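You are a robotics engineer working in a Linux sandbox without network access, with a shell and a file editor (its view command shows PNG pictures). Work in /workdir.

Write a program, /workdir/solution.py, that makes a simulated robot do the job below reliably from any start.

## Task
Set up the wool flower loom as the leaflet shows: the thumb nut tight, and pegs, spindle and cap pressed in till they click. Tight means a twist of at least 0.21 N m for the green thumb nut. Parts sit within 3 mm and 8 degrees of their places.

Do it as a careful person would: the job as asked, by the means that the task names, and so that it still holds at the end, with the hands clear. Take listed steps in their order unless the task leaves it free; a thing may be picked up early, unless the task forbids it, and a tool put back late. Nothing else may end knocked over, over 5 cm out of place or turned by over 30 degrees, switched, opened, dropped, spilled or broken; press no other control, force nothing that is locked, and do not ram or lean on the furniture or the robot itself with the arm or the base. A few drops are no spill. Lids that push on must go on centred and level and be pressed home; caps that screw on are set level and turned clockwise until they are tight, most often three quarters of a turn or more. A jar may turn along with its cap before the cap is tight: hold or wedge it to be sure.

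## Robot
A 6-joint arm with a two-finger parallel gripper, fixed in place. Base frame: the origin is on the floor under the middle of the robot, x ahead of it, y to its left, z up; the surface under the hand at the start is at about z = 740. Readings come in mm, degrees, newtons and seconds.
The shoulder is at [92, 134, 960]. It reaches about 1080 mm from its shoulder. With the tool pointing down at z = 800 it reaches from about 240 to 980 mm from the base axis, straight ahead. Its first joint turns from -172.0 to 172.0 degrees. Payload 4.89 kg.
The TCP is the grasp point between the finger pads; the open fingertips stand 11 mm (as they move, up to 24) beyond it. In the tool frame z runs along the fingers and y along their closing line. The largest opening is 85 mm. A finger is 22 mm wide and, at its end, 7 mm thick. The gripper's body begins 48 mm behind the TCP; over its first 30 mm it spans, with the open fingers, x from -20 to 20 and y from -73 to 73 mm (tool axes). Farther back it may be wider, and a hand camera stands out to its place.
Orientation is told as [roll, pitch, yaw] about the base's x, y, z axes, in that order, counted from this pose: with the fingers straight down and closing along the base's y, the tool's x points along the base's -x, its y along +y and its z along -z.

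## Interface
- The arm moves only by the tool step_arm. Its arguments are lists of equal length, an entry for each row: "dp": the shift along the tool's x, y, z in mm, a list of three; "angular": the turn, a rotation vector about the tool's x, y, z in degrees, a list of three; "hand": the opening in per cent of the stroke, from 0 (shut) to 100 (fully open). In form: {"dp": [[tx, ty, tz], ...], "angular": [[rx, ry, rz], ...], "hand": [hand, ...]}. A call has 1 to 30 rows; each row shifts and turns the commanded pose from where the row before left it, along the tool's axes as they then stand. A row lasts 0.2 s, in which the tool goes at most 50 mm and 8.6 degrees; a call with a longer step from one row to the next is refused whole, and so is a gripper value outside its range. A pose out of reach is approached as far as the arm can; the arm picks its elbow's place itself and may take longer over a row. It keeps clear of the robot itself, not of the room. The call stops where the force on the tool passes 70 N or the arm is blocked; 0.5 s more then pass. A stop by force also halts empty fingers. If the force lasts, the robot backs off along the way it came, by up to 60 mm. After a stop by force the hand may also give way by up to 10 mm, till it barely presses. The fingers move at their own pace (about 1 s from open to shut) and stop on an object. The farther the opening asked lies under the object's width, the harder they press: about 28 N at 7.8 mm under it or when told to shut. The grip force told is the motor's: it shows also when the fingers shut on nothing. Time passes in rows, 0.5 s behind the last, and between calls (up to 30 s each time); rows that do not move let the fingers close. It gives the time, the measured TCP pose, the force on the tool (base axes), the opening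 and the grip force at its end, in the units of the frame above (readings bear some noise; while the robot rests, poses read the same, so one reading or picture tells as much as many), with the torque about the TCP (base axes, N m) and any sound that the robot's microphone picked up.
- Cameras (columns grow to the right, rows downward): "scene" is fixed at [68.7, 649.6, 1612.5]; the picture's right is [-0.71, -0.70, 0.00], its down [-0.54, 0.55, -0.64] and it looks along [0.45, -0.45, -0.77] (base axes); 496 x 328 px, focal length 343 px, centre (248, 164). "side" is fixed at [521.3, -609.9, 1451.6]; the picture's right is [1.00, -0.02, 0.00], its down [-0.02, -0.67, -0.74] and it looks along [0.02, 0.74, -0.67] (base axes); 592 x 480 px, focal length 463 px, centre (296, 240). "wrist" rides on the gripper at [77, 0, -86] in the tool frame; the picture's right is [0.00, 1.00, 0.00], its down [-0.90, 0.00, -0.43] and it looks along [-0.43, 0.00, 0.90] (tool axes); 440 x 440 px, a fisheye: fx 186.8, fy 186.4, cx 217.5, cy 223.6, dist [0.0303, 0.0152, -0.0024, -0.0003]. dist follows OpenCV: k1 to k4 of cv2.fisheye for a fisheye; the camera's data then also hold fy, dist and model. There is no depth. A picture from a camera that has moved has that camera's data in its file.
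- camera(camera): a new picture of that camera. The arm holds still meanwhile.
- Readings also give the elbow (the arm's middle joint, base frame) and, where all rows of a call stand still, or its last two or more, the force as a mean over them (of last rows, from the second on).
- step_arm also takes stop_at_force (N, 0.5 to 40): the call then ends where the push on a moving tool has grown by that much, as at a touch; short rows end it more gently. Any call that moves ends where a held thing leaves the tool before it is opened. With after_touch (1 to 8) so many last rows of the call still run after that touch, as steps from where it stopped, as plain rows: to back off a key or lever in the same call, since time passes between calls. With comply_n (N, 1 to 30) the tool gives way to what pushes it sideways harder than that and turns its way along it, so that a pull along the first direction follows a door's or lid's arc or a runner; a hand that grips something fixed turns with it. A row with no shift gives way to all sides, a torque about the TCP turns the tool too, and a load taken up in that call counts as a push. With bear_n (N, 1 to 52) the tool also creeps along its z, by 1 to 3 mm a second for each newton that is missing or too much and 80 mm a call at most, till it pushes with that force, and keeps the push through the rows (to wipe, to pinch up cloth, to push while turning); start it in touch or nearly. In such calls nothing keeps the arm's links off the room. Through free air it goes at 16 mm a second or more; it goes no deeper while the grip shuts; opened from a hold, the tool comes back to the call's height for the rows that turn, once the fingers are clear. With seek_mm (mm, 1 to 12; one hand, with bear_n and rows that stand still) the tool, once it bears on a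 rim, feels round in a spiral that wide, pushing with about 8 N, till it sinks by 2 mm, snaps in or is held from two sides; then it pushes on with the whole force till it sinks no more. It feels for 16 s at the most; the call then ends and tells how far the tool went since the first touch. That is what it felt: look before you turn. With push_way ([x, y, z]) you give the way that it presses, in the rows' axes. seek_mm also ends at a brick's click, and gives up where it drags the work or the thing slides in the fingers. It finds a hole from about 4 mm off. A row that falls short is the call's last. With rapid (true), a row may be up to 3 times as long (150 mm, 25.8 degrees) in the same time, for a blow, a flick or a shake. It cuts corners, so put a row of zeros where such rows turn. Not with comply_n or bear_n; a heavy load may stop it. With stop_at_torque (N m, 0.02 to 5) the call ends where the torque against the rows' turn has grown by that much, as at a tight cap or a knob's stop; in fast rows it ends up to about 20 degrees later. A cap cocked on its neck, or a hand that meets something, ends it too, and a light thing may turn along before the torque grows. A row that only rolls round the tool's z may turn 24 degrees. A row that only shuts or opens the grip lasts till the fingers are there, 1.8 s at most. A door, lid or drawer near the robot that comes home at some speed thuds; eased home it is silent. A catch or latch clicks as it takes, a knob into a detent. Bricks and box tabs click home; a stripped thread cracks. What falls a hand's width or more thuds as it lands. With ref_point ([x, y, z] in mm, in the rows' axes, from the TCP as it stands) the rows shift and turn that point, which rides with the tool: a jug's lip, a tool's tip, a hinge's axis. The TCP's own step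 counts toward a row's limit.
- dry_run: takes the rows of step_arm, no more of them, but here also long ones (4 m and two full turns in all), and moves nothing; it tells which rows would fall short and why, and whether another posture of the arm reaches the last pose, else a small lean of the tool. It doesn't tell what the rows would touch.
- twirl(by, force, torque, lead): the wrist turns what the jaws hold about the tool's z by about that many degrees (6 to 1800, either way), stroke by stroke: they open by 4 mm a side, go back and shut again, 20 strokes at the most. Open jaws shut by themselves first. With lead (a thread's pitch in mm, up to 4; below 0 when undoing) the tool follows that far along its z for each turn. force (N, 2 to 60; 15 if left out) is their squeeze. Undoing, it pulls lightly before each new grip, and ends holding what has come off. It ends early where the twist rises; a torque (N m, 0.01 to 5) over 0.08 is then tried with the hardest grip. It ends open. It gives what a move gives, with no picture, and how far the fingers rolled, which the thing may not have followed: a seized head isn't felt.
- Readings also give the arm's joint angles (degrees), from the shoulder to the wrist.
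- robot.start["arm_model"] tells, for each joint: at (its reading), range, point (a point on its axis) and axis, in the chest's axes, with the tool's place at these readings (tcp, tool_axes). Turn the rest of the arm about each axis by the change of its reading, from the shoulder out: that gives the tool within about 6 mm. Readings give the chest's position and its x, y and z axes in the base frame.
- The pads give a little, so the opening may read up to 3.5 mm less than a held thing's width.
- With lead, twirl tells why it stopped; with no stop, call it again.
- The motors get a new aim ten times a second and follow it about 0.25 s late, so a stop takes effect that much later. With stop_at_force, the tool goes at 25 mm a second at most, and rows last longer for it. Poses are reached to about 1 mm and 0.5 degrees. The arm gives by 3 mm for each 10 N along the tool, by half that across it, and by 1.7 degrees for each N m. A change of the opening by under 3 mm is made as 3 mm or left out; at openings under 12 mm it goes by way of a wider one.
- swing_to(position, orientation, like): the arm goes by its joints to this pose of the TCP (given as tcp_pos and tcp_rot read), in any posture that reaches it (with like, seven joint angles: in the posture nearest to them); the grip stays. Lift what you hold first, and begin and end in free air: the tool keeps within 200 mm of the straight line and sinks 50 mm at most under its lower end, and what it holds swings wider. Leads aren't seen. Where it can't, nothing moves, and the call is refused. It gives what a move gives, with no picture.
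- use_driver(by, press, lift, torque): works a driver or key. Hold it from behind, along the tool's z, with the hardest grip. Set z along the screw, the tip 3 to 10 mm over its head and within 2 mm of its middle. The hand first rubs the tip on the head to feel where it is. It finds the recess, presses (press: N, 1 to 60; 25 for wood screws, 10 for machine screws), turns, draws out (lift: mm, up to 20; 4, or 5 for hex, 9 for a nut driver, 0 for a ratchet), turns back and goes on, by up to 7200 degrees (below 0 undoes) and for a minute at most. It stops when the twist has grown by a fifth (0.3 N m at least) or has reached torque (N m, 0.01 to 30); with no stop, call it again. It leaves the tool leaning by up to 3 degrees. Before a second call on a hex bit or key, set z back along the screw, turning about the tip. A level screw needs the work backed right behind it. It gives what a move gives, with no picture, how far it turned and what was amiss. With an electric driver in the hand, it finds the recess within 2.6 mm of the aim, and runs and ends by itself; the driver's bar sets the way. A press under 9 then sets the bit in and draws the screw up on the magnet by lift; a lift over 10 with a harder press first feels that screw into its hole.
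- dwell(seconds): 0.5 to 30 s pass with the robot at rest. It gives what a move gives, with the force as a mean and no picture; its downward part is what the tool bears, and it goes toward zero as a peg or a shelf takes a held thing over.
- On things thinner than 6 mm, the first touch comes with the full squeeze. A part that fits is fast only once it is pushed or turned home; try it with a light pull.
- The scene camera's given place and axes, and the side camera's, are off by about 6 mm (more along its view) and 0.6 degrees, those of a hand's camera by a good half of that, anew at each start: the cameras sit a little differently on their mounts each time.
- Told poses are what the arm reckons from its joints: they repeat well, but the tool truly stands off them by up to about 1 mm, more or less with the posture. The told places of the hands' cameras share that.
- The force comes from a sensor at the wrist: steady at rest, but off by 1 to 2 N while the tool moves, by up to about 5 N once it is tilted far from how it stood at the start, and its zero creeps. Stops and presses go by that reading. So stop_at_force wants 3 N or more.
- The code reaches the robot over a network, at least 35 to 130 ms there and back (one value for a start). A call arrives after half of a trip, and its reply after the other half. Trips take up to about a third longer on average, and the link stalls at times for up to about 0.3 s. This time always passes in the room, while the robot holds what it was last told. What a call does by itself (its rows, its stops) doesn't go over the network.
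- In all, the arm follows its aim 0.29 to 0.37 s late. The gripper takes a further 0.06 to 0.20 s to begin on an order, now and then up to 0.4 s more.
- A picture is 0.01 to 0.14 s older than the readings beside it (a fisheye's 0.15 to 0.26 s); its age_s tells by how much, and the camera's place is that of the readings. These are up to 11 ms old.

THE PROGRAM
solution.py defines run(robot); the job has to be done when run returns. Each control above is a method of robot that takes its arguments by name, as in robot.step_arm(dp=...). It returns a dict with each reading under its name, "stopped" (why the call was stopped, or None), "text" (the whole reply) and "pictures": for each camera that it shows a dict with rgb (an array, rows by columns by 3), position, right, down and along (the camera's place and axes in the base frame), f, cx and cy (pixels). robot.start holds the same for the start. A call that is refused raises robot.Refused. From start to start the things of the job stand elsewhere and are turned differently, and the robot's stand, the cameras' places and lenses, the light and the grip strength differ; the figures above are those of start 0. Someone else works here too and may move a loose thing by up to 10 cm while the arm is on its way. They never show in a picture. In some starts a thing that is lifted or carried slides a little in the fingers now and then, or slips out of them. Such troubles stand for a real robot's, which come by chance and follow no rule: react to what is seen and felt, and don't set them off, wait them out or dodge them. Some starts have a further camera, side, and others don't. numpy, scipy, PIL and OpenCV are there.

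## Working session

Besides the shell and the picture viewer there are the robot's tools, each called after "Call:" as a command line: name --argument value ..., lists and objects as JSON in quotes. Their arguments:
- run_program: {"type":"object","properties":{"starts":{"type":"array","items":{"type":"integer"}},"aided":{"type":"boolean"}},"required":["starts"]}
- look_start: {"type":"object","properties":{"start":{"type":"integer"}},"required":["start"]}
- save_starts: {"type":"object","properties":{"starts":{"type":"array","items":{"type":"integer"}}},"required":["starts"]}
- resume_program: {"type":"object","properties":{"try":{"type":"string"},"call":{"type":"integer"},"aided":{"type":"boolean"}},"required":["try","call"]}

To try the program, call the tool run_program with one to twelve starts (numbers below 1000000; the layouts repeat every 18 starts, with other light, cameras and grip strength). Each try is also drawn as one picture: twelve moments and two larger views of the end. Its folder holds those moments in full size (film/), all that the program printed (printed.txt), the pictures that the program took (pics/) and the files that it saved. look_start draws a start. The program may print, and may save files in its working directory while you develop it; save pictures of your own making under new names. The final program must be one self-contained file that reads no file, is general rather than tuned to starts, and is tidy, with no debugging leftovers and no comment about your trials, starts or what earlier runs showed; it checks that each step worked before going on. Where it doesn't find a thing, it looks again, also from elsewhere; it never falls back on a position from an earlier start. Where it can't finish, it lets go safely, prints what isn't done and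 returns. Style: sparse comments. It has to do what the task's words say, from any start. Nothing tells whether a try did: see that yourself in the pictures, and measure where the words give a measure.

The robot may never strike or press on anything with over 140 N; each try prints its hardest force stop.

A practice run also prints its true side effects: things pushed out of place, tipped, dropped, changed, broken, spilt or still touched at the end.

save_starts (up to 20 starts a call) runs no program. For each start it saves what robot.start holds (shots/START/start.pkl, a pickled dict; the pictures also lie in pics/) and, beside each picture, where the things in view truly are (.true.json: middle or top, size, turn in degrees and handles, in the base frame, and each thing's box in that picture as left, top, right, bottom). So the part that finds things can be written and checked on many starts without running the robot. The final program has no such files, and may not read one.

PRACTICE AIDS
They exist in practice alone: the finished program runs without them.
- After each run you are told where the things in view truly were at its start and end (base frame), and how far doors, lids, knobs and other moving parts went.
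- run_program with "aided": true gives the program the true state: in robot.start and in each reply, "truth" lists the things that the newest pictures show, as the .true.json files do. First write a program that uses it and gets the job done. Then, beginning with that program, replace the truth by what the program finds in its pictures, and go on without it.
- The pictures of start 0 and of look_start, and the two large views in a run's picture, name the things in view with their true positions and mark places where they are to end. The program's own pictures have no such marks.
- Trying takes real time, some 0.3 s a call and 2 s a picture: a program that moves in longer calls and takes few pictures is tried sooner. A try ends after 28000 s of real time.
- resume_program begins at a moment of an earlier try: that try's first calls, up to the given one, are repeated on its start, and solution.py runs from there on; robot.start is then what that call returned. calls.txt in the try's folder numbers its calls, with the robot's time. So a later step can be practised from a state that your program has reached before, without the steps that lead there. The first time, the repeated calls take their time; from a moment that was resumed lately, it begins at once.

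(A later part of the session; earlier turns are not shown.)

```bash
cd /workdir && cat src/c_vision.py src/e_room.py
```

```text
# Colours as (log R/G, log G/B), counted from the colour of the table.
COLOURS = {'table': (0, 0), 'wood': (0.38, 0.1), 'grey': (0.2, -0.18), 'orange': (0.82, 0.55), 'yellow': (0.35, 1.0),
           'red': (1.2, -0.12), 'green': (-0.5, 0.48), 'blue': (-0.22, -0.76)}
COLOUR_OF = {'yellow': 'yellow', 'orange': 'orange', 'spindle': 'wood', 'nut': 'green', 'cap': 'red', 'guide': 'blue'}


def blur(image, sigma):
    return cv2.GaussianBlur(image, (0, 0), sigma)


def disk(radius):
    r = int(np.ceil(radius))
    return (np.hypot(*np.mgrid[-r:r + 1, -r:r + 1]) <= radius + 1e-6).astype(np.uint8)


def grow(image, radius):
    return cv2.dilate(np.asarray(image, np.float32), disk(radius))


class View:
    """A picture of the fisheye on the wrist; mount corrects the camera's told place."""

    def __init__(self, picture, mount, tool, opening, table_colour=None):
        self.picture, self.tool, self.opening = picture, tool, opening
        self.focal = np.array([picture['f'], picture['fy']], float)
        self.middle = np.array([picture['cx'], picture['cy']], float)
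        self.place(mount)
        self.rgb = np.asarray(picture['rgb'], np.float32)
        logs = np.log(blur(self.rgb, 0.6) + 6)
        self.light = self.rgb.mean(2)
        self.chroma = np.dstack([logs[..., 0] - logs[..., 1], logs[..., 1] - logs[..., 2]])
        self.clear = self.unhidden()
        self.table_colour = self.find_table_colour() if table_colour is None else table_colour
        self.shares = {}

    def place(self, mount):
        axes = np.array([self.picture[k] for k in ('right', 'down', 'along')], float)
        self.eye = np.asarray(self.picture['position'], float) + mount[:3] @ axes
        self.axes = Rotation.from_rotvec(np.radians(mount[3:6])).as_matrix() @ axes

    def project(self, points):
        q = (np.asarray(points, float) - self.eye) @ self.axes.T
        r = np.hypot(q[..., 0], q[..., 1]) + 1e-9
        t = np.minimum(np.arctan2(r, q[..., 2]), 1.6)
        k, s = self.picture['dist'], t * t
        scale = t * (1 + s * (k[0] + s * (k[1] + s * (k[2] + s * k[3])))) / r
        return self.middle + self.focal * q[..., :2] * scale[..., None]

    def unhidden(self):
        """1 where the picture shows the room, 0 on the hand and outside the lens's circle."""
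        hand = np.zeros(self.light.shape, np.uint8)
        for piece in finger_pieces(self.opening) + body_pieces(self.opening) + WRIST_PIECES[:1]:
            pixels = self.project(self.tool.world(skin(piece, 15)))
            cv2.fillConvexPoly(hand, cv2.convexHull(np.round(pixels).astype(np.int32)), 1)
        rows, cols = np.indices(hand.shape)
        inside = np.hypot(cols - self.middle[0], rows - self.middle[1]) < 0.46 * hand.shape[0]
        return (inside & (grow(hand, 3) == 0)).astype(np.float32)

    def find_table_colour(self):
        a, b = self.chroma[..., 0], self.chroma[..., 1]
        lit = (self.clear > 0) & (self.light > 30)
        green = lit & (b - a > 0.5 * (np.percentile((b - a)[lit], 80) + 0.1))
        if green.sum() < 2000:
            raise Failed('the table is not in view')
        return np.median(self.chroma[green], 0)

    def share(self, colour):
        """How surely each pixel has this colour, from 0 to 1."""
        if colour not in self.shares:
            own, c = np.array(COLOURS[colour]), self.chroma - self.table_colour
            ways = [(np.array(other), own - other) for name, other in COLOURS.items() if name != colour]
            lead = np.min([(c - other) @ way / (way @ way) for other, way in ways], 0)
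            self.shares[colour] = np.clip(0.5 + 1.8 * (lead - 0.5), 0, 1).astype(np.float32)
        return self.shares[colour]


class Patch:
    """A flat grid in space onto which a view is mapped. If level, rows run along x and columns along y."""

    def __init__(self, view, middle, half, step, level=True):
        self.view, self.step = view, step
        middle = np.asarray(middle, float)
        self.normal = UP if level else unit(view.eye - middle)
        u = np.array([1.0, 0, 0]) if level else unit(np.cross(view.axes[0], self.normal))
        self.axes = np.array([u, np.cross(self.normal, u)])
        count = np.round(np.broadcast_to(half, 2) / step).astype(int)
        self.origin = middle - step * count @ self.axes
        self.shape = tuple(2 * count + 1)
        self.points = self.point(np.moveaxis(np.indices(self.shape), 0, -1))
        self.pixels = view.project(self.points).astype(np.float32)
        self.clear = self.take(view.clear)

    def point(self, cell):
        return self.origin + self.step * np.asarray(cell, float) @ self.axes

    def take(self, image):
        return cv2.remap(image, self.pixels[..., 0], self.pixels[..., 1], cv2.INTER_LINEAR)

    def share(self, colour):
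        return self.take(self.view.share(colour))

    def draw(self, pieces, fine=1):
        """The outline of a shape as the view's camera sees it."""
        canvas = np.zeros((self.shape[0] * fine, self.shape[1] * fine), np.uint8)
        eye = self.view.eye
        depth = (eye - self.origin) @ self.normal
        for piece in pieces:
            d = piece - eye
            q = eye + d * (depth / np.maximum(-d @ self.normal, 0.05 * depth))[:, None]
            cells = ((q - self.origin) @ self.axes.T / self.step + 0.5) * fine - 0.5
            hull = cv2.convexHull(np.round(cells[:, ::-1] * 16).astype(np.int32))
            cv2.fillConvexPoly(canvas, hull, 255, cv2.LINE_8, 4)
        return cv2.resize(canvas, self.shape[::-1], interpolation=cv2.INTER_AREA).astype(np.float32) / 255


def match_map(outline, seen, weight, rim=3):
    """For each shift of an outline: how well it is filled with the colour, less how much lies round it."""
    band = grow(outline, rim + 1) - grow(outline, 1)
    rows, cols = np.nonzero(band + outline)
    middle = np.array(outline.shape) // 2
    r, c = np.abs(rows - middle[0]).max(), np.abs(cols - middle[1]).max()
    cut = np.s_[middle[0] - r:middle[0] + r + 1, middle[1] - c:middle[1] + c + 1]

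    def mean(image, kernel):
        return cv2.filter2D(image, -1, kernel[cut] / kernel.sum(), borderType=cv2.BORDER_CONSTANT)

    return mean(weight * (2 * seen - 1), outline) - 0.6 * mean(weight * seen, band)


def best_match(patch, shape, yaws, seen, weight, allowed=True):
    """Best (score, x, y, yaw) for shape(x, y, yaw) on a level patch."""
    middle = patch.point(np.array(patch.shape) // 2)
    best = (-1.0, middle[0], middle[1], 0.0)
    for yaw in yaws:
        score = match_map(patch.draw(shape(middle[0], middle[1], yaw), 2), seen, weight)
        score = np.where(allowed, score, -1)
        cell = np.unravel_index(np.argmax(score), score.shape)
        best = max(best, (float(score[cell]), *patch.point(cell)[:2], float(yaw)))
    return best


def fit_outline(sights, shape, start, steps, stiffness=0.02):
    """Fits shape(*x) to sights = [(patch, seen, weight)]. Returns x and the share of the outline that agrees."""
    x, steps = np.array(start, float), np.asarray(steps, float)
    for sigma, rounds in ((3.0, 3), (1.3, 4)):
        def misfit(values):
            pieces = shape(*values)
            return np.concatenate([blur(w * (p.draw(pieces, 3) - seen), sigma).ravel() for p, seen, w in sights])

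        for _ in range(rounds):
            J = np.array([(misfit(x + d) - misfit(x - d)) / 2 for d in np.diag(steps)], float)
            pull = stiffness * (x - start) / steps
            change = np.clip(np.linalg.solve(J @ J.T + stiffness * np.eye(len(x)), -J @ misfit(x) - pull), -4, 4)
            x += change * steps
            if np.abs(change).max() < 0.08:
                break
    drawn = [(p.draw(shape(*x), 3), seen, w) for p, seen, w in sights]
    return x, sum((d * w * (seen > 0.5)).sum() for d, seen, w in drawn) / (sum((d * w).sum() for d, _, w in drawn) + 20)


def dark_spot(view, near, radius, search):
    """The middle of a hole in a light surface, or None."""
    patch = Patch(view, near, search + radius + 5, 0.4)
    light = patch.take(view.light)
    off = np.linalg.norm(patch.points - near, axis=-1)
    spot = patch.point(np.unravel_index(np.argmin(np.where(off < search, blur(light, radius * 1.2), 1e9)), off.shape))
    for _ in range(3):
        off = np.linalg.norm(patch.points - spot, axis=-1)
        round_it = (off > radius + 1.5) & (off < radius + 4)
        ground, darkest = np.median(light[round_it]), light[off < radius].min()
        if darkest > 0.5 * ground or patch.clear[off < radius + 3].min() < 1 \
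                or np.percentile(light[round_it], 5) < 0.6 * ground:
            return None
        weight = np.clip(2 * (ground - light) / (ground - darkest) - 0.5, 0, 1) * (off < radius + 2)
        spot = np.tensordot(weight, patch.points, 2) / weight.sum()
    return spot




def colour_spot(view, colour, near, radius, hole=0.0):
    """The middle of a round mark of this colour, or None."""
    patch = Patch(view, near, radius + 9, 0.4)
    seen, spot = patch.share(colour), np.asarray(near, float)
    for _ in range(4):
        off = np.linalg.norm(patch.points - spot, axis=-1)
        weight = np.maximum(seen, off < hole) * (off < radius + 3)
        spot = np.tensordot(weight, patch.points, 2) / (weight.sum() + 1e-9)
    filled = seen[(off > hole) & (off < radius - 1.2)]
    if not filled.size or np.percentile(filled, 10) < 0.4 or patch.clear[off < radius + 1].min() < 0.5:
        return None
    return spot


def fit_rings(view, disc, slack):
    """The disc's pose from its coloured rings; slack is how far it may be off in x, y, z and about them."""
    def posed(x):
        return disc.moved(x[:3], Rotation.from_rotvec(np.radians(x[3:])).as_matrix(), DISC_THICK)

    def misfit(x):
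        errors = [(view.project(posed(x).ring(radius, angle)) - pixel) / 0.3 for radius, angle, pixel in marks]
        return np.concatenate(errors + [x / slack])

    x = np.zeros(6)
    for _ in range(2):
        spots = [(radius, angle, colour_spot(view, colour, posed(x).ring(radius, angle), 9, 6))
                 for colour, radius, angle in RINGS]
        marks = [(radius, angle, view.project(spot)) for radius, angle, spot in spots if spot is not None]
        if len(marks) < 3:
            return None
        x = least_squares(misfit, x, loss='soft_l1').x
    return posed(x) if np.median(np.abs(misfit(x)[:-6])) < 2 else None


def find_disc(view, near, search):
    """Tries all turns of the ring pattern round near; the dark index hole picks one of the four that fit."""
    level = near + DISC_THICK * UP
    patch = Patch(view, level, search + 72, 1.5)
    colours = {c: patch.share(c) * patch.clear for c in ('orange', 'yellow')}
    allowed = np.linalg.norm(patch.points - level, axis=-1) <= search
    best = (0.3, None, 0)
    for yaw in range(0, 90, 3):
        score = 0
        for colour, seen in colours.items():
            kernel = patch.draw([circle(level + r * heading(yaw + a), UP, 9) for c, r, a in RINGS if c == colour])
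            score = score + cv2.filter2D(seen, -1, kernel / kernel.sum() / 2, borderType=cv2.BORDER_CONSTANT) * allowed
        if score.max() > best[0]:
            best = (score.max(), patch.point(np.unravel_index(np.argmax(score), score.shape)), yaw)
    if best[1] is None:
        return None
    disc = fit_rings(view, Part('disc', best[1] - DISC_THICK * UP, UP, heading(best[2])), [5, 5, 0.01, 0.01, 0.01, 5])
    if disc is None:
        return None
    darkness = []
    for angle in range(0, 360, 90):
        spot = Patch(view, disc.ring(INDEX_RADIUS, angle), 4, 0.5)
        hidden = spot.draw(disc.shape()[1:]).mean() > 0.3 or spot.clear.min() < 0.5
        light = spot.take(view.light)
        darkness.append(0 if hidden else 1 - np.percentile(light, 25) / np.percentile(patch.take(view.light), 90))
    order = np.argsort(darkness)
    if darkness[order[-1]] < darkness[order[-2]] + 0.15 or darkness[order[-1]] < 0.6:
        return None
    return disc.moved(np.zeros(3), turn(UP, 90 * order[-1]))


def part_share(view, kind):
    if kind == 'bobbin':
        return np.clip(view.share('wood') + view.share('orange') + view.share('red'), 0, 1)
    return view.share(COLOUR_OF[kind])


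def offset_of(view, part, hiding=(), hand=True):
    """How far a part shows from where it is reckoned to be, and how well it matches there."""
    patch = Patch(view, part.at(part.length / 2), part.length / 2 + 30, 0.5, level=False)
    weight = (patch.clear if hand else 1) * (1 - patch.draw(hiding))
    score = match_map(patch.draw(part.shape(), 2), patch.take(part_share(view, part.kind)), weight)
    cells = np.moveaxis(np.indices(score.shape), 0, -1) - np.array(score.shape) // 2
    score = np.where(np.linalg.norm(cells, axis=-1) < 24, score, -1)
    best = np.unravel_index(np.argmax(score), score.shape)
    return cells[best] * patch.step, score[best]
GRID_ORIGIN, GRID_SHAPE = np.array([200.0, -560.0]), (950, 1620)
# Small parts on the map: the height at which their outline lies, and their full height.
CLUTTER = {'yellow': (7, 16), 'orange': (7, 16), 'spindle': (9, 26), 'nut': (11, 17), 'cap': (10, 21)}
LABEL = {kind: i + 1 for i, kind in enumerate(CLUTTER)}


def cells_of(points):
    return np.clip(np.round(np.asarray(points)[..., :2] - GRID_ORIGIN).astype(int), 0, np.array(GRID_SHAPE) - 1)


def stamp(raster, points, value):
    hull = cv2.convexHull(np.round((points[:, 1::-1] - GRID_ORIGIN[::-1]) * 16).astype(np.int32))
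    cv2.fillConvexPoly(raster, hull, float(value), cv2.LINE_8, 4)


def white_share(view):
    table = np.median(view.light[(view.share('table') > 0.9) & (view.clear > 0)])
    return view.share('grey') * np.clip(view.light / table * 4 - 2.2, 0, 1).astype(np.float32)


def flat_disc(radius, z):
    return lambda x, y, yaw: [circle(np.array([x, y, z]), UP, radius)]


class Room:
    """Where things were last seen."""

    def __init__(self):
        self.table = 740.0
        self.base = self.block = self.leaflet = None
        self.big = {}
        self.fitted = []
        self.labels = np.zeros(GRID_SHAPE, np.uint8)
        self.top = None

    def boards(self):
        return [board(pose, size)[0] for pose, size in ((self.base, BASE_SIZE), (self.block, BLOCK_SIZE)) if pose is not None]

    def solids(self, without=()):
        """All that is known by its shape."""
        pieces = [] if 'boards' in without else self.boards()
        if self.base is not None:
            for xy, radius, height in ((BOLT, 4, BOLT_HEIGHT), (BOLT + INDEX_RADIUS * heading(INDEX_ANGLE)[:2], 3, 13)):
                pieces.append(np.vstack([circle(on_board(self.base, xy, z), UP, radius) for z in (0, height)]))
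        for part in list(self.big.values()) + self.fitted:
            if part.kind not in without:
                pieces += part.shape()
        return pieces

    def floor(self, place):
        """The height of the level surface at a place."""
        discs = [part.shape()[0] for part in self.fitted if part.kind == 'disc']
        tops = [piece[:, 2].max() for piece in self.boards() + discs
                if cv2.pointPolygonTest(cv2.convexHull(piece[:, :2].astype(np.float32)), (float(place[0]), float(place[1])), False) > 0]
        return max(tops, default=self.table)

    def look_alikes(self, kind):
        """Known things that show in this kind's colour."""
        if kind in ('spindle', 'bobbin'):
            return self.solids(['bobbin'] * (kind == 'bobbin')) + self.leaflet_pieces()
        pieces = self.solids(['boards', 'disc']) + self.leaflet_pieces()
        for part in list(self.big.values()) + self.fitted:
            if part.kind == 'disc' and part not in self.fitted:
                pieces += part.shape()
            elif part.kind == 'disc':
                pieces += part.shape()[1:] + [circle(part.ring(r, a), UP, 10) for _, r, a in RINGS]
        return pieces

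    def add(self, part):
        if part.kind in LABEL:
            self.labels[self.footprint(part.shape(), 0)] = LABEL[part.kind]
        else:
            self.big[part.kind] = part

    def remove(self, part):
        self.big.pop(part.kind, None)
        self.labels[self.footprint(part.shape(), 3)] = 0

    def shift_up(self, by):
        self.table += by
        for pose in (self.base, self.block, self.leaflet):
            if pose is not None:
                pose[2] += by

    def leaflet_pieces(self):
        if self.leaflet is None:
            return []
        half = LEAFLET_WIDTH / 2 + 10
        steps = [box((depth - 6, LEAFLET_DEPTH), (-half, half), (0, min(2 * depth + 30, LEAFLET_HEIGHT)))
                 for depth in range(0, 135, 15)]
        return [s @ turn(UP, self.leaflet[3]).T + self.leaflet[:3] for s in steps]

    def relief(self, without=(), erase=()):
        """Heights of all that stands on the table, less the named things and the shapes to erase."""
        heights = np.zeros(GRID_SHAPE, np.float32)
        for piece in sorted(self.solids(without) + self.leaflet_pieces(), key=lambda p: p[:, 2].max()):
            stamp(heights, piece, piece[:, 2].max() - self.table)
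        clutter = np.array([0] + [top for _, top in CLUTTER.values()], np.float32)[self.labels]
        if len(erase):
            clutter[self.footprint(erase, 3.5)] = 0
        return Relief(np.maximum(heights, clutter), self.table)

    @staticmethod
    def footprint(pieces, margin):
        mask = np.zeros(GRID_SHAPE, np.float32)
        for piece in pieces:
            stamp(mask, piece, 1)
        return grow(mask, margin) > 0

    def spots(self, kind):
        """Places where something of this part's colour lies, the likeliest first."""
        count, _, stats, middles = cv2.connectedComponentsWithStats((self.labels == LABEL[kind]).astype(np.uint8))
        order = sorted(range(1, count), key=lambda i: -stats[i, cv2.CC_STAT_AREA])
        return [at_height(middles[i, ::-1] + GRID_ORIGIN, self.table) for i in order if stats[i, cv2.CC_STAT_AREA] > 45]

    def mosaic(self, views, image, z):
        """One level picture of the table from several views."""
        total = seen = 0
        for view in views:
            patch = Patch(view, [680, 250, z], (360, 720), 2.5)
            weight = patch.clear * unit(view.eye - patch.points)[..., 2] ** 8
            total, seen = total + weight, seen + weight * patch.take(image(view))
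        return patch, (seen / (total + 1e-9)).astype(np.float32), (total > 0.002).astype(np.float32)

    def read_survey(self, views):
        self.labels[:] = 0
        self.block = None
        patch, green, known = self.mosaic(views, lambda v: v.share('table'), self.table)
        green = cv2.morphologyEx((green * known > 0.7).astype(np.uint8), cv2.MORPH_OPEN, disk(6)) > 0
        self.top = self.footprint([patch.points[green]], 0) | (False if self.top is None else self.top)
        for name, size in (('base', BASE_SIZE), ('block', BLOCK_SIZE)):
            if getattr(self, name) is None:
                z = self.table + size[2]
                patch, wood, known = self.mosaic(views, lambda v: v.share('wood'), z)
                taken = grow(patch.draw([b[1::2] for b in self.boards()]), 4)
                score, x, y, yaw = best_match(patch, lambda x, y, a: board([x, y, z, a], (*size[:2], 0)),
                                              range(-90, 90, 3), wood * (1 - taken), known)
                if score > 0.45:
                    setattr(self, name, np.array([x, y, z, yaw]))
                    self.fit_board(name, sorted(views, key=lambda v: apart(v.eye, (x, y)))[:2])
        self.find_leaflet(views)
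        mounted = [part.kind for part in self.fitted]
        for kind, image, radius, height, least in (('disc', white_share, 66, DISC_THICK, 0.15),
                                                   ('bobbin', lambda v: v.share('wood'), 23, 60, 0.35),
                                                   ('guide', lambda v: v.share('blue'), 7, 68, 0.0)):
            self.big.pop(kind, None)
            if kind not in mounted:
                patch, seen, known = self.mosaic(views, image, self.table + height)
                allowed = ~self.footprint(self.leaflet_pieces() + (self.boards() if kind == 'bobbin' else []), 1)
                allowed &= ndimage.minimum_filter(self.top, 2 * radius)
                if kind == 'bobbin' and 'disc' in self.big:
                    allowed &= ~self.footprint(self.big['disc'].shape(), 1)
                score, x, y, _ = best_match(patch, flat_disc(radius, self.table + height), [0], seen, known,
                                            allowed[tuple(np.moveaxis(cells_of(patch.points), -1, 0))])
                if score > least:
                    foot = [x, y, self.table + GUIDE_IN_BLOCK * (kind == 'guide')]
                    self.big[kind] = Part(kind, foot, UP, heading(self.guide_yaw()))
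        nearest = np.zeros(GRID_SHAPE, np.float32)
        for view in views:
            self.read_clutter(view, 1.25, nearest)

    def guide_yaw(self):
        return 90.0 if self.block is None else self.block[3] + 90

    def find_leaflet(self, views):
        """Finds its lower edge: a white strip with the table in front of it and at both ends."""
        patch, white, known = self.mosaic(views, white_share, self.table)
        green = self.mosaic(views, lambda v: v.share('table'), self.table)[1]
        half, best = LEAFLET_WIDTH / 2, 2.0
        across, along = 2.5 * np.mgrid[-80:81, -100:101]
        for yaw in range(-36, 37, 2):
            c, s, _ = heading(yaw)
            depth, side = c * across + s * along, np.abs(c * along - s * across)
            zones = ((white, 0, 20, 0, half), (green, -30, -5, 0, half), (green, -5, 15, half + 8, half + 35))
            kernels = [(depth > a) & (depth < b) & (side >= low) & (side < high) for _, a, b, low, high in zones]
            score = sum(cv2.filter2D(zone[0] * known, -1, (k / k.sum()).astype(np.float32)) for zone, k in zip(zones, kernels))
            cell = np.unravel_index(np.argmax(score), score.shape)
            if score[cell] > best:
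                best, self.leaflet = score[cell], np.array([*patch.point(cell), yaw])

    def fit_board(self, name, views):
        """Fits a board's outline from its last pose; returns how well it agrees."""
        pose, size = getattr(self, name), BASE_SIZE if name == 'base' else BLOCK_SIZE
        other = [b for b in self.boards() if apart(b.mean(0), pose) > 1] + self.solids(['boards'])
        sights = []
        for view in views:
            patch = Patch(view, pose[:3], np.hypot(*size[:2]) / 2 + 15, 1.5)
            parts = sum(patch.share(c) for c in ('orange', 'yellow', 'red', 'blue'))
            steep = unit(view.eye - patch.points)[..., 2] > 0.5
            weight = patch.clear * steep * (1 - np.clip(grow(patch.draw(other) + parts, 2), 0, 1))
            sights.append((patch, patch.share('wood'), weight))
        (x, y, yaw), agrees = fit_outline(sights, lambda x, y, a: board([x, y, pose[2], a], size), pose[[0, 1, 3]], (1.2, 1.2, 0.8), 0.5)
        setattr(self, name, np.array([x, y, pose[2], yaw]))
        return agrees

    def read_clutter(self, view, cone, nearest=None):
        """Renews the map of small parts where the view looks down steeply enough."""
        radius = cone * (view.eye[2] - self.table)
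        middle = np.round(view.eye[:2])
        found, sure = 0, None
        for kind, (level, _) in CLUTTER.items():
            patch = Patch(view, at_height(middle, self.table + level), radius, 1.0)
            hidden = grow(patch.draw(self.solids() + self.leaflet_pieces()), 1 + radius / 70 if kind == 'spindle' else 1) > 0
            mask = (patch.share(COLOUR_OF[kind]) > 0.5) & (patch.clear > 0.9)
            if kind == 'spindle':
                mask = cv2.morphologyEx((mask & ~hidden & (grow(found > 0, 2) == 0)).astype(np.uint8), cv2.MORPH_OPEN, disk(2.5)) > 0
            else:
                mask &= grow(patch.draw(self.look_alikes(kind)), 1 + radius / 100) == 0
                mask = cv2.morphologyEx(mask.astype(np.uint8), cv2.MORPH_OPEN, disk(1.5)) > 0
            found = np.where(mask, LABEL[kind], found)
            sure = ~hidden & (patch.clear > 0.9) if sure is None else sure
        steep = unit(view.eye - patch.points)[..., 2]
        cells = tuple(np.moveaxis(cells_of(patch.points), -1, 0))
        renew = (sure | (found > 0)) & (steep > 1 / np.hypot(1, cone))
        if nearest is not None:
            renew &= steep > nearest[cells]
            nearest[cells] = np.where(renew, steep, nearest[cells])
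        self.labels[cells] = np.where(renew & self.top[cells], found, self.labels[cells])


class Relief:
    """Heights above the table, for checking what the hand would touch."""

    def __init__(self, heights, table):
        self.table = table
        self.grown = {0: heights}

    def under(self, points, margin):
        if margin not in self.grown:
            kernel = disk(margin) if margin < 7 else np.ones((2 * margin + 1,) * 2, np.uint8)
            self.grown[margin] = cv2.dilate(self.grown[0], kernel)
        cells = cells_of(points)
        return self.grown[margin][cells[..., 0], cells[..., 1]]

    def gap(self, points, margin, ground=True):
        """The least height of the points above what lies within margin of them."""
        under = self.under(points, margin)
        gaps = points[:, 2] - self.table - under
        return float(np.min(gaps if ground else gaps[under > 0], initial=1e3))
```

```bash
cd /workdir && cat src/f_eye.py src/f_find.py
```

```text
SURVEY_HEIGHT = 215
WRIST_SKIN = np.vstack([skin(piece, 12) for piece in WRIST_PIECES])


@lru_cache(maxsize=None)
def hand_skin(opening):
    return (np.vstack([skin(piece, 3) for piece in finger_pieces(opening)]),
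            np.vstack([skin(piece, 6) for piece in body_pieces(opening)]))


class Worker:
    """Getting about the table and looking at it."""

    def __init__(self, robot):
        self.robot = robot
        self.arm = Arm(robot)
        self.room = Room()
        self.mount = np.zeros(6)
        self.table_colour = None
        self.load = np.zeros((0, 3))

    def snap(self):
        picture = self.robot.camera(camera='wrist')['pictures']['wrist']
        return View(picture, self.mount, self.arm.pose, self.arm.opening, self.table_colour)

    def fits(self, pose, opening, relief, margin, air=0.0):
        """Whether the arm reaches the pose with the fingers margin away from things, and all of it air above them."""
        spare, wrist = self.arm.kin.solve(pose)
        if spare < 0:
            return False
        fingers, body = hand_skin(round(opening))
        wide = max(margin, 4)
        return (relief.gap(pose.world(fingers), margin, air > 0) > max(air, 1)
                and relief.gap(pose.world(body), wide) > max(air, 3)
                and relief.gap(pose.world(WRIST_SKIN), wide + 4) > max(air, 6)
                and relief.gap(wrist, 50) > 60)

    def open_way(self, stations, relief, air):
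        opening = max(self.arm.opening, self.arm.hand * 0.85) if not len(self.load) else self.arm.opening
        for a, b in zip(stations, stations[1:]):
            count = int(max(np.linalg.norm(b.p - a.p) / 15, abs(b.yaw - a.yaw) / 6, abs(b.lean - a.lean) / 6)) + 1
            for i in range(count + 1):
                pose = a.towards(b, i / count)
                if not self.fits(pose, opening, relief, 12, air) or relief.gap(pose.world(self.load), 12) < air:
                    return False
        return True

    def travel(self, goal, air=15, settle=2):
        """Goes up, across and down to the goal, as low as is safe."""
        arm, relief = self.arm, self.room.relief()
        here, goal = arm.aim, arm.kin.unwound(goal)
        middle = here.towards(goal, 0.5)
        radius = np.hypot(*middle.p[:2])
        inner = Pose(middle.p * np.clip(radius, 560, 780) / radius, middle.yaw)
        ways = [[here, goal], [here, inner, goal], [here, Pose(inner.p, here.yaw), Pose(inner.p, goal.yaw), goal]]
        low = min(here.p[2], goal.p[2])
        for z in np.arange(low, max(here.p[2], goal.p[2], self.room.table + 330) + 12, 12):
            for way in ways:
                way = [s.lifted(max(z, s.p[2]) if s is here or s is goal else z) for s in way]
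                if self.open_way(way, relief, air):
                    step, turn_step = (25, 6) if len(self.load) else (45, 8)
                    if not arm.move(way[0], way[0], *way[1:], way[-1], goal, step=step, turn_step=turn_step, settle=settle):
                        raise Failed('the arm was stopped on its way: %s' % arm.stopped)
                    return
        raise Failed('no free way for the arm')

    def vantage(self, point, height, yaw=None):
        """A free pose with the camera above the point, or as nearly so as the arm reaches."""
        relief, out = self.room.relief(), bearing(point)
        wish = self.arm.aim.yaw if yaw is None else yaw
        for back, lean, rise in ((0, 0, 0), (0, 0, 30), (0, 20, 20), (50, 20, 20), (100, 25, 20), (160, 30, 30), (0, 0, 120)):
            yaws = sorted(out + np.arange(-150, 151, 30), key=lambda a: abs(a - wish)) if lean == 0 else [out]
            for a in yaws:
                eye = at_height(point, self.room.table + height + rise) - back * heading(out)
                pose = self.arm.kin.unwound(pose_with(CAMERA, eye, a, lean))
                if self.fits(pose, 85, relief, 12, 16):
                    return pose
        raise Failed('no place to look from')

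    def survey(self, again=0):
        """Looks over the whole table; each repeat looks from other places."""
        dx, dy, yaw = [(0, 0, -90), (-110, 110, 90), (60, -70, -90), (-60, 40, 0)][again % 4]
        places = [np.array([640.0 + dx, y + dy]) for y in range(-260, 621, 220)]
        self.arm.set_opening(85)
        views = []
        for place in places if self.arm.p[1] < 200 else places[::-1]:
            place *= min(1.0, 900 / np.hypot(*place))
            self.travel(Pose(at_height(place, self.room.table + SURVEY_HEIGHT), yaw), air=40)
            views.append(self.snap())
        if self.table_colour is None:
            self.table_colour = np.median([v.table_colour for v in views], 0)
        self.room.read_survey(views)
        return views

    def hole_places(self, name, pose):
        holes = [(GUIDE_HOLE, 5.8), (SPINDLE_HOLE, 4.4)] if name == 'base' else [(xy, 4.0) for xy in BLOCK_HOLES]
        return [(xy, radius, on_board(pose, xy)) for xy, radius in holes]

    def holes_seen(self, view, name, pose, search):
        near = [h for h in self.hole_places(name, pose) if unit(view.eye - h[2])[2] > 0.72]
        spots = [(xy, dark_spot(view, place, radius, search)) for xy, radius, place in near]
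        return [(xy, view.project(spot)) for xy, spot in spots if spot is not None]

    def calibrate(self, survey):
        """Finds how the camera truly sits on the hand, and the boards' exact poses, from their holes."""
        room = self.room
        names = ['base'] + ['block'] * (room.block is not None)
        for name in names:
            pose = getattr(room, name)
            ways = [pose, np.array([*pose[:3], wrap(pose[3] + 180)])]
            setattr(room, name, max(ways, key=lambda p: sum(len(self.holes_seen(v, name, p, 14)) for v in survey)))
        aim = on_board(room.base, (-10, -100))
        out = self.arm.kin.pan(Pose(aim, 0))
        views = []
        self.arm.set_opening(0)
        for yaw, lean, height in ((0, 25, 180), (0, -30, 160), (90, 25, 180), (150, 0, 175), (60, 0, 175),
                                  (-30, 0, 175), (-120, 0, 175), (-90, 25, 180), (-90, -30, 160)):
            eye = aim + height * UP - height * np.tan(np.radians(lean + (8 if lean else 0))) * heading(out + yaw)
            for rise in range(0, 100, 15):
                pose = pose_with(CAMERA, eye + rise * UP, out + yaw, lean)
                if self.fits(pose, 85, room.relief(), 12, 16):
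                    self.travel(pose)
                    views.append(self.snap())
                    break
        self.adjust(views, names)
        return views

    def adjust(self, views, names):
        room = self.room
        x = np.concatenate([self.mount, [0]] + [getattr(room, name)[[0, 1, 3]] for name in names])

        def poses(x):
            return [np.array([a, b, getattr(room, name)[2] + x[6], yaw]) for name, (a, b, yaw) in zip(names, x[7:].reshape(-1, 3))]

        def misfit(x):
            for view in views:
                view.place(x[:6])
            boards = poses(x)
            errors = [(view.project(on_board(boards[k], xy)) - pixel) / 0.25 for view, k, xy, pixel in marks]
            return np.concatenate(errors + [x[:7] / [4, 4, 4, 0.5, 0.5, 0.5, 1.5], (x[7:] - first) / 30])

        first = x[7:].copy()
        for search in (13, 4):
            marks = [(view, k, xy, pixel) for view in views for k, pose in enumerate(poses(x))
                     for xy, pixel in self.holes_seen(view, names[k], pose, search)]
            if sum(k == 0 for _, k, _, _ in marks) < 8:
                raise Failed("the base's holes are not found")
            result = least_squares(misfit, x, loss='soft_l1')
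            x = result.x
            misfit(x)
        self.mount = x[:6]
        for name, pose in zip(names, poses(x)):
            getattr(room, name)[[0, 1, 3]] = pose[[0, 1, 3]]
        return result, marks




class Finder(Worker):
    """Finding the loose parts."""

    surveys = 0

    def look(self, point, height=150, yaw=None):
        self.arm.set_opening(85)
        self.travel(self.vantage(point, height, yaw))
        view = self.snap()
        self.room.read_clutter(view, 0.85)
        return view

    def locate(self, kind, near=None):
        """A loose part of this kind, seen from close above."""
        room = self.room
        for _ in range(4):
            tried = []
            for _ in range(6):
                if kind in CLUTTER:
                    places = room.spots(kind)
                else:
                    places = [room.big[kind].foot] if kind in room.big else []
                places = [p for p in ([] if near is None else [near]) + places if all(apart(p, q) > 20 for q in tried)]
                if not places:
                    break
                view = self.look(places[0], 150 if kind in CLUTTER else 190)
                part = self.find(view, kind, at_height(places[0], room.table))
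                if part is None:
                    tried.append(places[0])
                    continue
                near = part.at(part.length / 2)
                room.add(part)
                if apart(near, places[0]) < 25:
                    return part
            self.surveys += 1
            self.survey(self.surveys)
            near = None
        raise Failed('the %s is not found' % kind)

    def find(self, view, kind, near):
        for search in (22, 110):
            if kind == 'disc':
                part = find_disc(view, near, search)
            elif kind == 'guide':
                part = self.find_guide(view, near, search)
            else:
                part = self.find_round(view, kind, near, search)
            if part is not None:
                return part
        return None

    def find_round(self, view, kind, near, search):
        """The part of this kind whose outline fits best within search of near, or None."""
        room, floor = self.room, self.room.floor(near)
        others = room.look_alikes(kind)

        def sight(middle, half, step):
            patch = Patch(view, at_height(middle, floor + (50 if kind == 'bobbin' else CLUTTER[kind][0])), half, step)
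            return patch, patch.take(part_share(view, kind)), patch.clear * (grow(patch.draw(others), 1 / step) == 0)

        def part(x, y, yaw=0.0):
            return lying(kind, x, y, yaw, floor) if kind in LYING else Part(kind, [x, y, floor])

        def shape(*values):
            return part(*values).shape()

        patch, seen, weight = sight(near, search + 55, 1.0)
        allowed = np.linalg.norm(patch.points[..., :2] - near[:2], axis=-1) <= search
        score, *x = best_match(patch, shape, range(0, 360, 10) if kind in LYING else [0], seen, weight, allowed)
        if score < 0.1:
            log('not found', kind, score, near, search)
            return None
        x, floor = x if kind in LYING else x[:2], room.floor(x)
        x, agrees = fit_outline([sight(x, PROFILE[kind][-1][0] / 2 + 22, 0.5)], shape, x, (0.5, 0.5, 1.0)[:len(x)])
        log('found', kind, score, x, agrees, floor)
        return part(*x) if agrees > 0.6 else None

    def find_guide(self, view, near, search):
        """The guide, standing in the peg block."""
        def shape(x, y, yaw):
            return guide_shape(np.array([x, y, self.room.table + GUIDE_IN_BLOCK]), UP, heading(yaw))

        def sight(middle, half, step):
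            patch = Patch(view, at_height(middle, self.room.table + 62), half, step)
            return patch, patch.share('blue'), patch.clear

        patch, seen, weight = sight(near, search + 40, 1.0)
        allowed = np.linalg.norm(patch.points[..., :2] - near[:2], axis=-1) <= search
        score, *x = best_match(patch, shape, range(0, 180, 10), seen, weight, allowed)
        if score < 0.1:
            return None
        (x, y, yaw), agrees = fit_outline([sight(x, 35, 0.4)], shape, x, (0.4, 0.4, 1.0))
        log('found guide', score, x, y, yaw, agrees, self.room.guide_yaw())
        return Part('guide', [x, y, self.room.table + GUIDE_IN_BLOCK], UP, heading(yaw)) if agrees > 0.6 else None

    def still_there(self, view, part):
        if part.kind == 'disc':
            seen = fit_rings(view, part, [5, 5, 0.5, 0.1, 0.1, 5])
            log('still', seen and seen.foot - part.foot)
            return seen is not None and apart(seen.foot, part.foot) < 3
        off, score = offset_of(view, part, self.room.boards())
        log('still', part.kind, off, score)
        return True
```

```bash
cd /workdir && cat src/g_hand.py src/h_job.py
```

```text
# Upright parts: their width where they are gripped, and how far above their foot the fingertips go.
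UPRIGHT_GRIP = {'disc': (34, 16.5), 'nut': (30, 3), 'cap': (26, 2.5), 'bobbin': (48, 28), 'guide': (10, 44)}
SLANT = 50  # between the fingers and a peg that is taken to be set upright


class Grip:
    """Where the fingers shut; with touch, they first feel for the surface under the part."""

    def __init__(self, pose, opening, width, touch=False):
        self.pose, self.opening, self.width, self.touch = pose, opening, width, touch


class Handler(Finder):
    """Taking and setting down single parts."""

    held = grip = None

    def holding(self):
        return self.held.in_room(self.arm.pose)

    def hold(self, part):
        self.held = None if part is None else part.in_tool(self.arm.pose)
        self.load = np.zeros((0, 3)) if part is None else np.vstack(self.held.shape())

    def upright_pose(self, foot, yaw, held=None):
        """The pose in which the held part stands upright with its lower end at foot."""
        held = held or self.held
        lean = np.degrees(np.arctan2(-held.axis[0], -held.axis[2]))
        return self.arm.kin.unwound(pose_with(held.foot, foot, yaw, lean))

    def can_take(self, grip, relief, margin):
        return self.fits(grip.pose.shifted(UP * grip.touch), grip.opening, relief, margin) \
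            and self.arm.kin.solve(grip.pose.shifted(90 * UP))[0] > 0

    def upright_grips(self, part, relief):
        width, height = UPRIGHT_GRIP[part.kind]
        out = bearing(part.foot)
        if part.kind == 'guide':
            yaws = sorted(bearing(part.across) + np.array([-90, 90]), key=lambda a: abs(wrap(a - out)))
        else:
            yaws = out + np.array(sorted(range(-180, 180, 15), key=abs))
        for lean in (0, 8, 16, 24, 32):
            tips = part.at(height + 7 + 11 * np.sin(np.radians(lean)) - 7 * (1 - np.cos(np.radians(lean))))
            for play in (8, 5, 3, 2):
                for yaw in yaws:
                    pose = self.arm.kin.unwound(pose_with([0, 0, tip_reach(width) - 7], tips, yaw, lean))
                    grip = Grip(pose, width + 2 * play, width)
                    if self.can_take(grip, relief, min(play, 5)):
                        yield grip

    def slant_grips(self, part, relief, plays=(6, 4, 2.5)):
        """From the head's side and short of the head, so that the part can be turned upright."""
        width = 10 if part.kind == 'spindle' else 12
        along = 44 if part.kind == 'spindle' else min(part.length - 8 - 11.6 / np.tan(np.radians(SLANT)), 32)
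        corner = at_height(part.at(along), self.room.table + 1)
        pose = pose_with([11, 0, tip_reach(width)], corner, bearing(-part.axis), 90 - SLANT - LYING[part.kind][0])
        for play in plays:
            grip = Grip(self.arm.kin.unwound(pose), width + 2 * play + 1, width, True)
            if self.can_take(grip, relief, play):
                yield grip

    def shifting_grips(self, part, relief):
        """From straight above, across the part or over its ends: only good for moving it to a clear place."""
        points = part.surface()
        floor, yaw, middle = points[:, 2].min(), bearing(part.axis), part.length / 2
        spots = sorted(np.arange(8, part.length, 4), key=lambda s: abs(s - middle))
        ways = [(part.at(s), 0, 1.5) for s in spots]
        if part.kind == 'spindle':
            ways += [(part.at(14.5) + k * part.across, 90, 20.5) for k in (0, 4, -4)]
        else:
            ways += [(part.at(middle) + k * part.across, 90, 1.5) for k in (0, 3, -3, 6, -6, 8, -8)]
        ways += [(part.at(s), skew, 1.5) for skew in (12, -12, 25, -25) for s in spots]
        ways += [(part.at(middle) + k * part.across, skew, 1.5) for skew in (80, 100) for k in (0, 4, -4)]
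        for play in (6, 4, 2.5, 1.5):
            for point, skew, height in ways:
                frame = turn(UP, yaw + skew)
                local = (points - point) @ frame
                between = local[(np.abs(local[:, 0]) < 11 + play) & (points[:, 2] > floor + height - 1), 1]
                width = np.ptp(between)
                tips = at_height(point + frame[:, 1] * (between.min() + width / 2), floor + height)
                for lean, half in ((0, 0), (0, 180), (15, 0), (15, 180)) if width + 2 * play < 85 else ():
                    pose = pose_with([0, 0, tip_reach(width)], tips + 11 * np.sin(np.radians(lean)) * UP, yaw + skew + half, lean)
                    grip = Grip(self.arm.kin.unwound(pose), width + 2 * play, width, height < 5)
                    if self.can_take(grip, relief, play):
                        yield grip

    def take(self, part, grip):
        arm, relief = self.arm, self.room.relief()
        arm.set_opening(grip.opening)
        rises = [h for h in range(10, 200, 4) if self.fits(grip.pose.shifted(h * UP), grip.opening, relief, 12, 7)]
        if not rises:
            raise Failed('no room above the %s' % part.kind)
        self.travel(grip.pose.shifted(rises[0] * UP), air=6)
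        if not self.still_there(self.snap(), part):
            raise Missed('the %s has been moved' % part.kind)
        if arm.probe(grip.pose.p + 3 * UP - arm.aim.p, 6, 3):
            raise Missed('the hand met something on its way down to the %s' % part.kind)
        goal = grip.pose
        if grip.touch:
            arm.settle(goal.shifted(3 * UP))
            if not arm.probe(-14 * UP, 4):
                raise Missed('nothing is felt under the %s' % part.kind)
            log('touch', arm.p - goal.p)
            goal = goal.lifted(arm.p[2] + 0.8 + tip_reach(grip.width) - tip_reach(grip.opening))
        arm.settle(goal)
        arm.fingers(0)
        log('gripped', part.kind, grip.width, arm.opening, arm.squeeze, arm.p - grip.pose.p)
        if arm.opening < 3:
            raise Missed('the fingers shut on nothing')
        closing = arm.pose.R[:, 1]
        self.hold(part.moved(closing * (closing @ (arm.p - grip.pose.p)) + UP * (arm.p[2] - goal.p[2]) * 0))
        self.grip = Grip(arm.pose, grip.opening, arm.opening)
        self.room.remove(part)
        if not arm.move(arm.aim.shifted(rises[0] * UP), step=8, settle=2) or arm.opening < 3:
            raise Failed('the %s was lost in lifting' % part.kind)

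    def let_go(self, opening):
        """Opens the fingers and rises till they are above the part."""
        arm = self.arm
        top = arm.pose.world(self.load)[:, 2].max()
        arm.fingers(opening)
        self.hold(None)
        self.rise(top + 12 - arm.pose.world(hand_skin(0)[0])[:, 2].min())

    def rise(self, height):
        self.arm.move(self.arm.aim.shifted(height * UP), step=12, settle=1)

    def clear_places(self, near, radius):
        """Places on the table with that much room round them, the nearest first."""
        room = self.room
        free = ndimage.distance_transform_edt(room.top & (room.relief().grown[0] == 0))[::20, ::20] > radius
        places = np.argwhere(free) * 20 + GRID_ORIGIN
        reach = np.linalg.norm(places, axis=1)
        places = places[(reach > 520) & (reach < 850) & (places[:, 0] > 400)]
        return places[np.argsort(np.linalg.norm(places - near[:2], axis=1))]

    def put_down(self):
        """Lays the held part down as it was taken, where it can be taken well; returns where."""
        arm, room, held = self.arm, self.room, self.held
        relief, kind = room.relief(), held.kind
        radius = np.linalg.norm(self.load - held.at(held.length / 2), axis=1).max() + 25
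        for place in self.clear_places(arm.p, radius)[:150]:
            for change in sorted(range(-180, 180, 30), key=abs):
                pose = Pose([0, 0, 0], self.grip.pose.yaw + change, self.grip.pose.lean)
                lowest = min(pose.world(np.vstack([self.load, hand_skin(round(arm.opening))[0]]))[:, 2])
                middle = held.in_room(pose).at(held.length / 2)
                pose = arm.kin.unwound(pose.shifted(at_height(place - middle[:2], room.table - lowest)))
                part = held.in_room(pose)
                if not self.can_take(Grip(pose, self.grip.opening + 8, 0, True), relief, 6):
                    continue
                if kind in LYING and not any(self.slant_grips(lying(kind, *place, bearing(part.axis), room.table), relief, [9])):
                    continue
                self.travel(pose.shifted(18 * UP), air=10)
                arm.probe(-28 * UP, 4)
                self.let_go(min(85, self.grip.opening + 8))
                room.add(part)
                return at_height(place, room.table)
        raise Failed('no clear place on the table')

    def fetch(self, kind, usable=lambda part, grip: True):
        """Takes a part so that it can be set upright, moving it to a clear place first where need be."""
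        near = None
        for _ in range(12):
            part = self.locate(kind, near)
            near = part.at(part.length / 2)
            relief = self.room.relief([kind] * (kind in self.room.big), part.shape())
            if kind not in LYING:
                grips = self.upright_grips(part, relief)
            else:
                grips = self.slant_grips(part, relief) if self.room.floor(near) == self.room.table else []
            try:
                grip = next((g for g in grips if usable(part, g)), None)
                log('fetch', part, grip and (grip.pose.yaw, grip.pose.lean, grip.opening))
                if grip:
                    self.take(part, grip)
                    if abs(self.arm.opening - grip.width) < 3 and self.in_hand():
                        return
                    near = self.put_down()
                    continue
                grip = next(self.shifting_grips(part, relief) if kind in LYING else self.upright_grips(part, relief), None)
                log('shift', grip and (grip.pose.yaw - bearing(part.axis), grip.pose.lean, grip.opening, grip.width))
                if grip:
                    self.take(part, grip)
                    near = self.put_down()
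                else:
                    self.make_room(part)
            except Missed as why:
                log('MISSED', why)
                self.withdraw()
        raise Failed('the %s could not be taken' % kind)

    def make_room(self, part):
        raise Failed('there is no room for the fingers at the %s' % part.kind)

    def in_hand(self):
        """Whether the held part sits in the fingers as reckoned."""
        view, part = self.snap(), self.holding()
        if part.kind == 'disc':
            part = fit_rings(view, part, [3, 3, 3, 2, 2, 3])
            log('in hand', self.holding(), part)
            if part is not None:
                self.hold(part)
            return part is not None
        if part.kind not in LYING:
            return True
        off, score = offset_of(view, part, hand=False)
        log('in hand', off, score)
        return True

    def withdraw(self):
        """Opens empty fingers a little and rises."""
        arm = self.arm
        arm.resync()
        arm.fingers(max(arm.opening, 20))
        self.hold(None)
        self.rise(40)


PIN_DEPTH = 11
NUT_PITCH, NUT_TORQUE = 1.25, 0.3


class Job(Handler):
    """The steps of the leaflet."""

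    standing = None

    def prepare(self):
        arm, room = self.arm, self.room
        views = self.survey()
        while room.base is None and self.surveys < 3:
            self.surveys += 1
            views = self.survey(self.surveys)
        if room.base is None:
            raise Failed('the base is not found')
        self.calibrate(views)
        spot = on_board(room.base, (-20, -20))
        self.travel(Pose(spot + (tip_reach(0) + 15) * UP, bearing(spot)), air=10)
        if not arm.probe(-28 * UP, 4):
            raise Failed('the base is not felt')
        log('base height', arm.p[2] - tip_reach(0) - room.base[2])
        room.shift_up(arm.p[2] - tip_reach(0) - room.base[2])
        top = on_board(room.base, BOLT, BOLT_HEIGHT - 2)
        seen = colour_spot(self.look(top, 190), 'grey', top, 4)
        log('bolt', top, seen)
        if seen is not None:
            room.base[3] += wrap(bearing(seen - spot_of_holes(room.base)) - bearing(top - spot_of_holes(room.base)))
            room.base[:2] += (seen - on_board(room.base, BOLT))[:2]
        room.read_survey(views)

    def ways_in(self, held, mouth, depth, opening, yaws=None):
        """Poses that hold a part upright at the mouth with room for the hand further down, the roomiest first."""
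        relief, out = self.room.relief(), bearing(mouth)
        yaws = out + np.array(sorted(range(-180, 180, 10), key=abs)) if yaws is None else yaws
        for margin in (12, 7, 4, 2):
            poses = [self.upright_pose(mouth, yaw, held) for yaw in yaws]
            spare = [min(self.arm.kin.solve(pose.shifted(z * UP))[0] for z in (-depth, 50)) for pose in poses]
            for i in np.argsort(-np.minimum(spare, 12), kind='stable'):
                if spare[i] > 0 and self.fits(poses[i].shifted(-depth * UP), opening, relief, margin):
                    yield poses[i]

    def bring(self, kind, mouth, depth, yaws=lambda held: None):
        """Fetches a part and holds it just above the mouth."""
        def way(held, opening):
            return next(self.ways_in(held, mouth, depth, opening, yaws(held)), None)

        self.fetch(kind, lambda part, grip: way(part.in_tool(grip.pose), grip.width + 10) is not None)
        pose = way(self.held, self.grip.width + 10)
        if pose is None:
            raise Failed('no way in for the %s' % kind)
        self.travel(pose.shifted(14 * UP), air=12)
        if not self.in_hand():
            raise Failed('the %s has slid in the fingers' % kind)
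        self.arm.settle(self.upright_pose(mouth + 6 * UP, pose.yaw))

    def sink(self, mouth, depth, least, force=10):
        """Lowers the held part and feels it into its place, till it is at least so far past the mouth."""
        arm = self.arm

        def sunk():
            if arm.opening < 3:
                raise Failed('the %s has slipped out' % self.held.kind)
            return mouth[2] - self.holding().foot[2]

        arm.probe((sunk() - depth - 6) * UP, 5, 1 if depth < 20 else 2)
        log('first touch', mouth - self.holding().foot)
        for width in (4, 7):
            if sunk() > least:
                break
            arm.follow([arm.aim] * 3, bear_n=force, seek_mm=width, push_way=(-UP @ arm.aim.R).tolist())
            log('seek', mouth - self.holding().foot, arm.reply.get('the tool went since the first touch'), (arm.stopped or '')[:40], arm.heard)
            if not arm.stopped:
                arm.follow([arm.aim] * 6, comply_n=2)
                log('relaxed', mouth - self.holding().foot, arm.force, arm.stopped)
            arm.resync()
        if sunk() < least:
            raise Failed('the %s does not go into its place' % self.held.kind)
        arm.probe(-12 * UP, force)
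        log('pushed', mouth - self.holding().foot, arm.force, arm.heard)

    def press(self, part):
        """Presses a standing part down with the shut fingertips till it has clicked home."""
        arm = self.arm
        home = part.at(part.length + tip_reach(0))
        arm.set_opening(0)
        self.travel(Pose(home + 18 * UP, arm.aim.yaw), air=5)
        arm.settle(arm.aim)
        if not arm.probe(-21 * UP, 4):
            self.standing = None
            raise Failed('the %s has not stayed in its place' % part.kind)
        log('rests', arm.p - home)
        for force in (22, 34):
            arm.probe(-25 * UP, force)
            log('pressed', arm.p - home, arm.heard)
            if 'snap' in arm.heard or 'click' in arm.heard:
                break
        seated = arm.p[2] < home[2] + 2
        arm.move(arm.aim.shifted(20 * UP), step=10)
        if not seated:
            raise Failed('the %s does not go home' % part.kind)

    def fit_disc(self):
        room = self.room
        seat = Part('disc', on_board(room.base, BOLT), UP, heading(room.base[3] + INDEX_ANGLE))

        def yaws(held):
            return [bearing(seat.across) - bearing(held.in_room(self.upright_pose(seat.foot, 0, held)).across)]

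        mouth = seat.at(BOLT_HEIGHT)
        self.bring('disc', mouth, BOLT_HEIGHT, yaws)
        self.sink(mouth, BOLT_HEIGHT, BOLT_HEIGHT - 5)
        self.let_go(50)
        room.fitted.append(seat)
        disc = fit_rings(self.look(seat.foot, 190), seat, [3, 3, 5, 2, 2, 3])
        log('disc', disc)
        if disc is None or np.linalg.norm(disc.foot - seat.foot) > 4:
            room.fitted.pop()
            raise Failed('the disc is not seated')
        room.fitted[0] = Part('disc', at_height(disc.foot, seat.foot[2]), UP, unit(at_height(disc.across, 0)))

    def fit_nut(self):
        arm, disc = self.arm, self.room.fitted[0]
        if self.standing is None:
            mouth = disc.at(BOLT_HEIGHT)
            self.bring('nut', mouth, 9)
            self.sink(mouth, 9, 5, 6)
            self.let_go(46)
            self.standing = Part('nut', disc.at(38))
        pose = Pose(disc.at(disc.length + 4.5 + tip_reach(30)), arm.kin.pan(Pose(disc.foot, 0)))
        arm.set_opening(46)
        self.travel(pose.shifted(25 * UP), air=3)
        for _ in range(5):
            arm.settle(pose)
            arm.read(self.robot.twirl(by=720, force=15, torque=NUT_TORQUE, lead=NUT_PITCH))
            arm.resync()
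            log('twirl', arm.reply.get('fingers rolled'), arm.stopped, arm.heard)
            if 'rose to the torque' in (arm.stopped or ''):
                break
        else:
            raise Failed('the nut does not get tight')
        self.rise(35)
        self.done(Part('nut', disc.at(disc.length)))

    def fit_pressed(self, kind, mouth, depth):
        """A peg, the spindle or the cap."""
        part = Part(kind, mouth - depth * UP)
        if self.standing is None:
            self.bring(kind, mouth, 4)
            self.sink(mouth, 6, 2.5)
            self.let_go(self.grip.width + 12)
            self.standing = part
        self.press(part)
        self.done(part)

    def fit_peg(self, colour, radius, angle):
        self.fit_pressed(colour, self.room.fitted[0].ring(radius, angle), PIN_DEPTH)

    def hole(self, place, radius):
        """A hole of the base, seen from above."""
        guess = on_board(self.room.base, place)
        seen = dark_spot(self.look(guess, 190), guess, radius, 5)
        log('hole', guess, seen)
        return guess if seen is None else seen

    def fit_spindle(self):
        self.fit_pressed('spindle', self.hole(SPINDLE_HOLE, 4.4) if self.standing is None else self.standing.at(11.5), 11.5)

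    def fit_bobbin(self):
        spindle = self.room.fitted[-1]
        mouth, depth = spindle.at(spindle.length), spindle.length - 17.5
        self.bring('bobbin', mouth, depth)
        self.sink(mouth, depth, depth - 10, 6)
        self.let_go(64)
        self.done(Part('bobbin', spindle.at(17.5)))

    def fit_cap(self):
        spindle = self.room.fitted[-2]
        self.fit_pressed('cap', spindle.at(spindle.length), 10)

    def fit_guide(self):
        mouth, along = self.hole(GUIDE_HOLE, 5.8), self.room.base[3] + 90

        def yaws(held):
            return along - bearing(held.in_room(self.upright_pose(mouth, 0, held)).across) + np.array([0, 180])

        self.bring('guide', mouth, 12, yaws)
        self.sink(mouth, 12, 7, 8)
        self.let_go(26)
        self.done(Part('guide', mouth - 12 * UP, UP, heading(along)))

    def done(self, part):
        self.room.fitted.append(part)
        self.standing, self.arm.heard = None, ''

    def steps(self):
        pegs = [('a%s peg' % (' yellow' if ring[0] == 'yellow' else 'n orange'), partial(self.fit_peg, *ring))
                for ring in sorted(RINGS, key=lambda ring: ring[0] == 'orange')]
        return [('finding the loom', self.prepare), ('the disc', self.fit_disc), ('the nut', self.fit_nut), *pegs,
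                ('the spindle', self.fit_spindle), ('the bobbin', self.fit_bobbin), ('the cap', self.fit_cap),
                ('the guide', self.fit_guide)]
```

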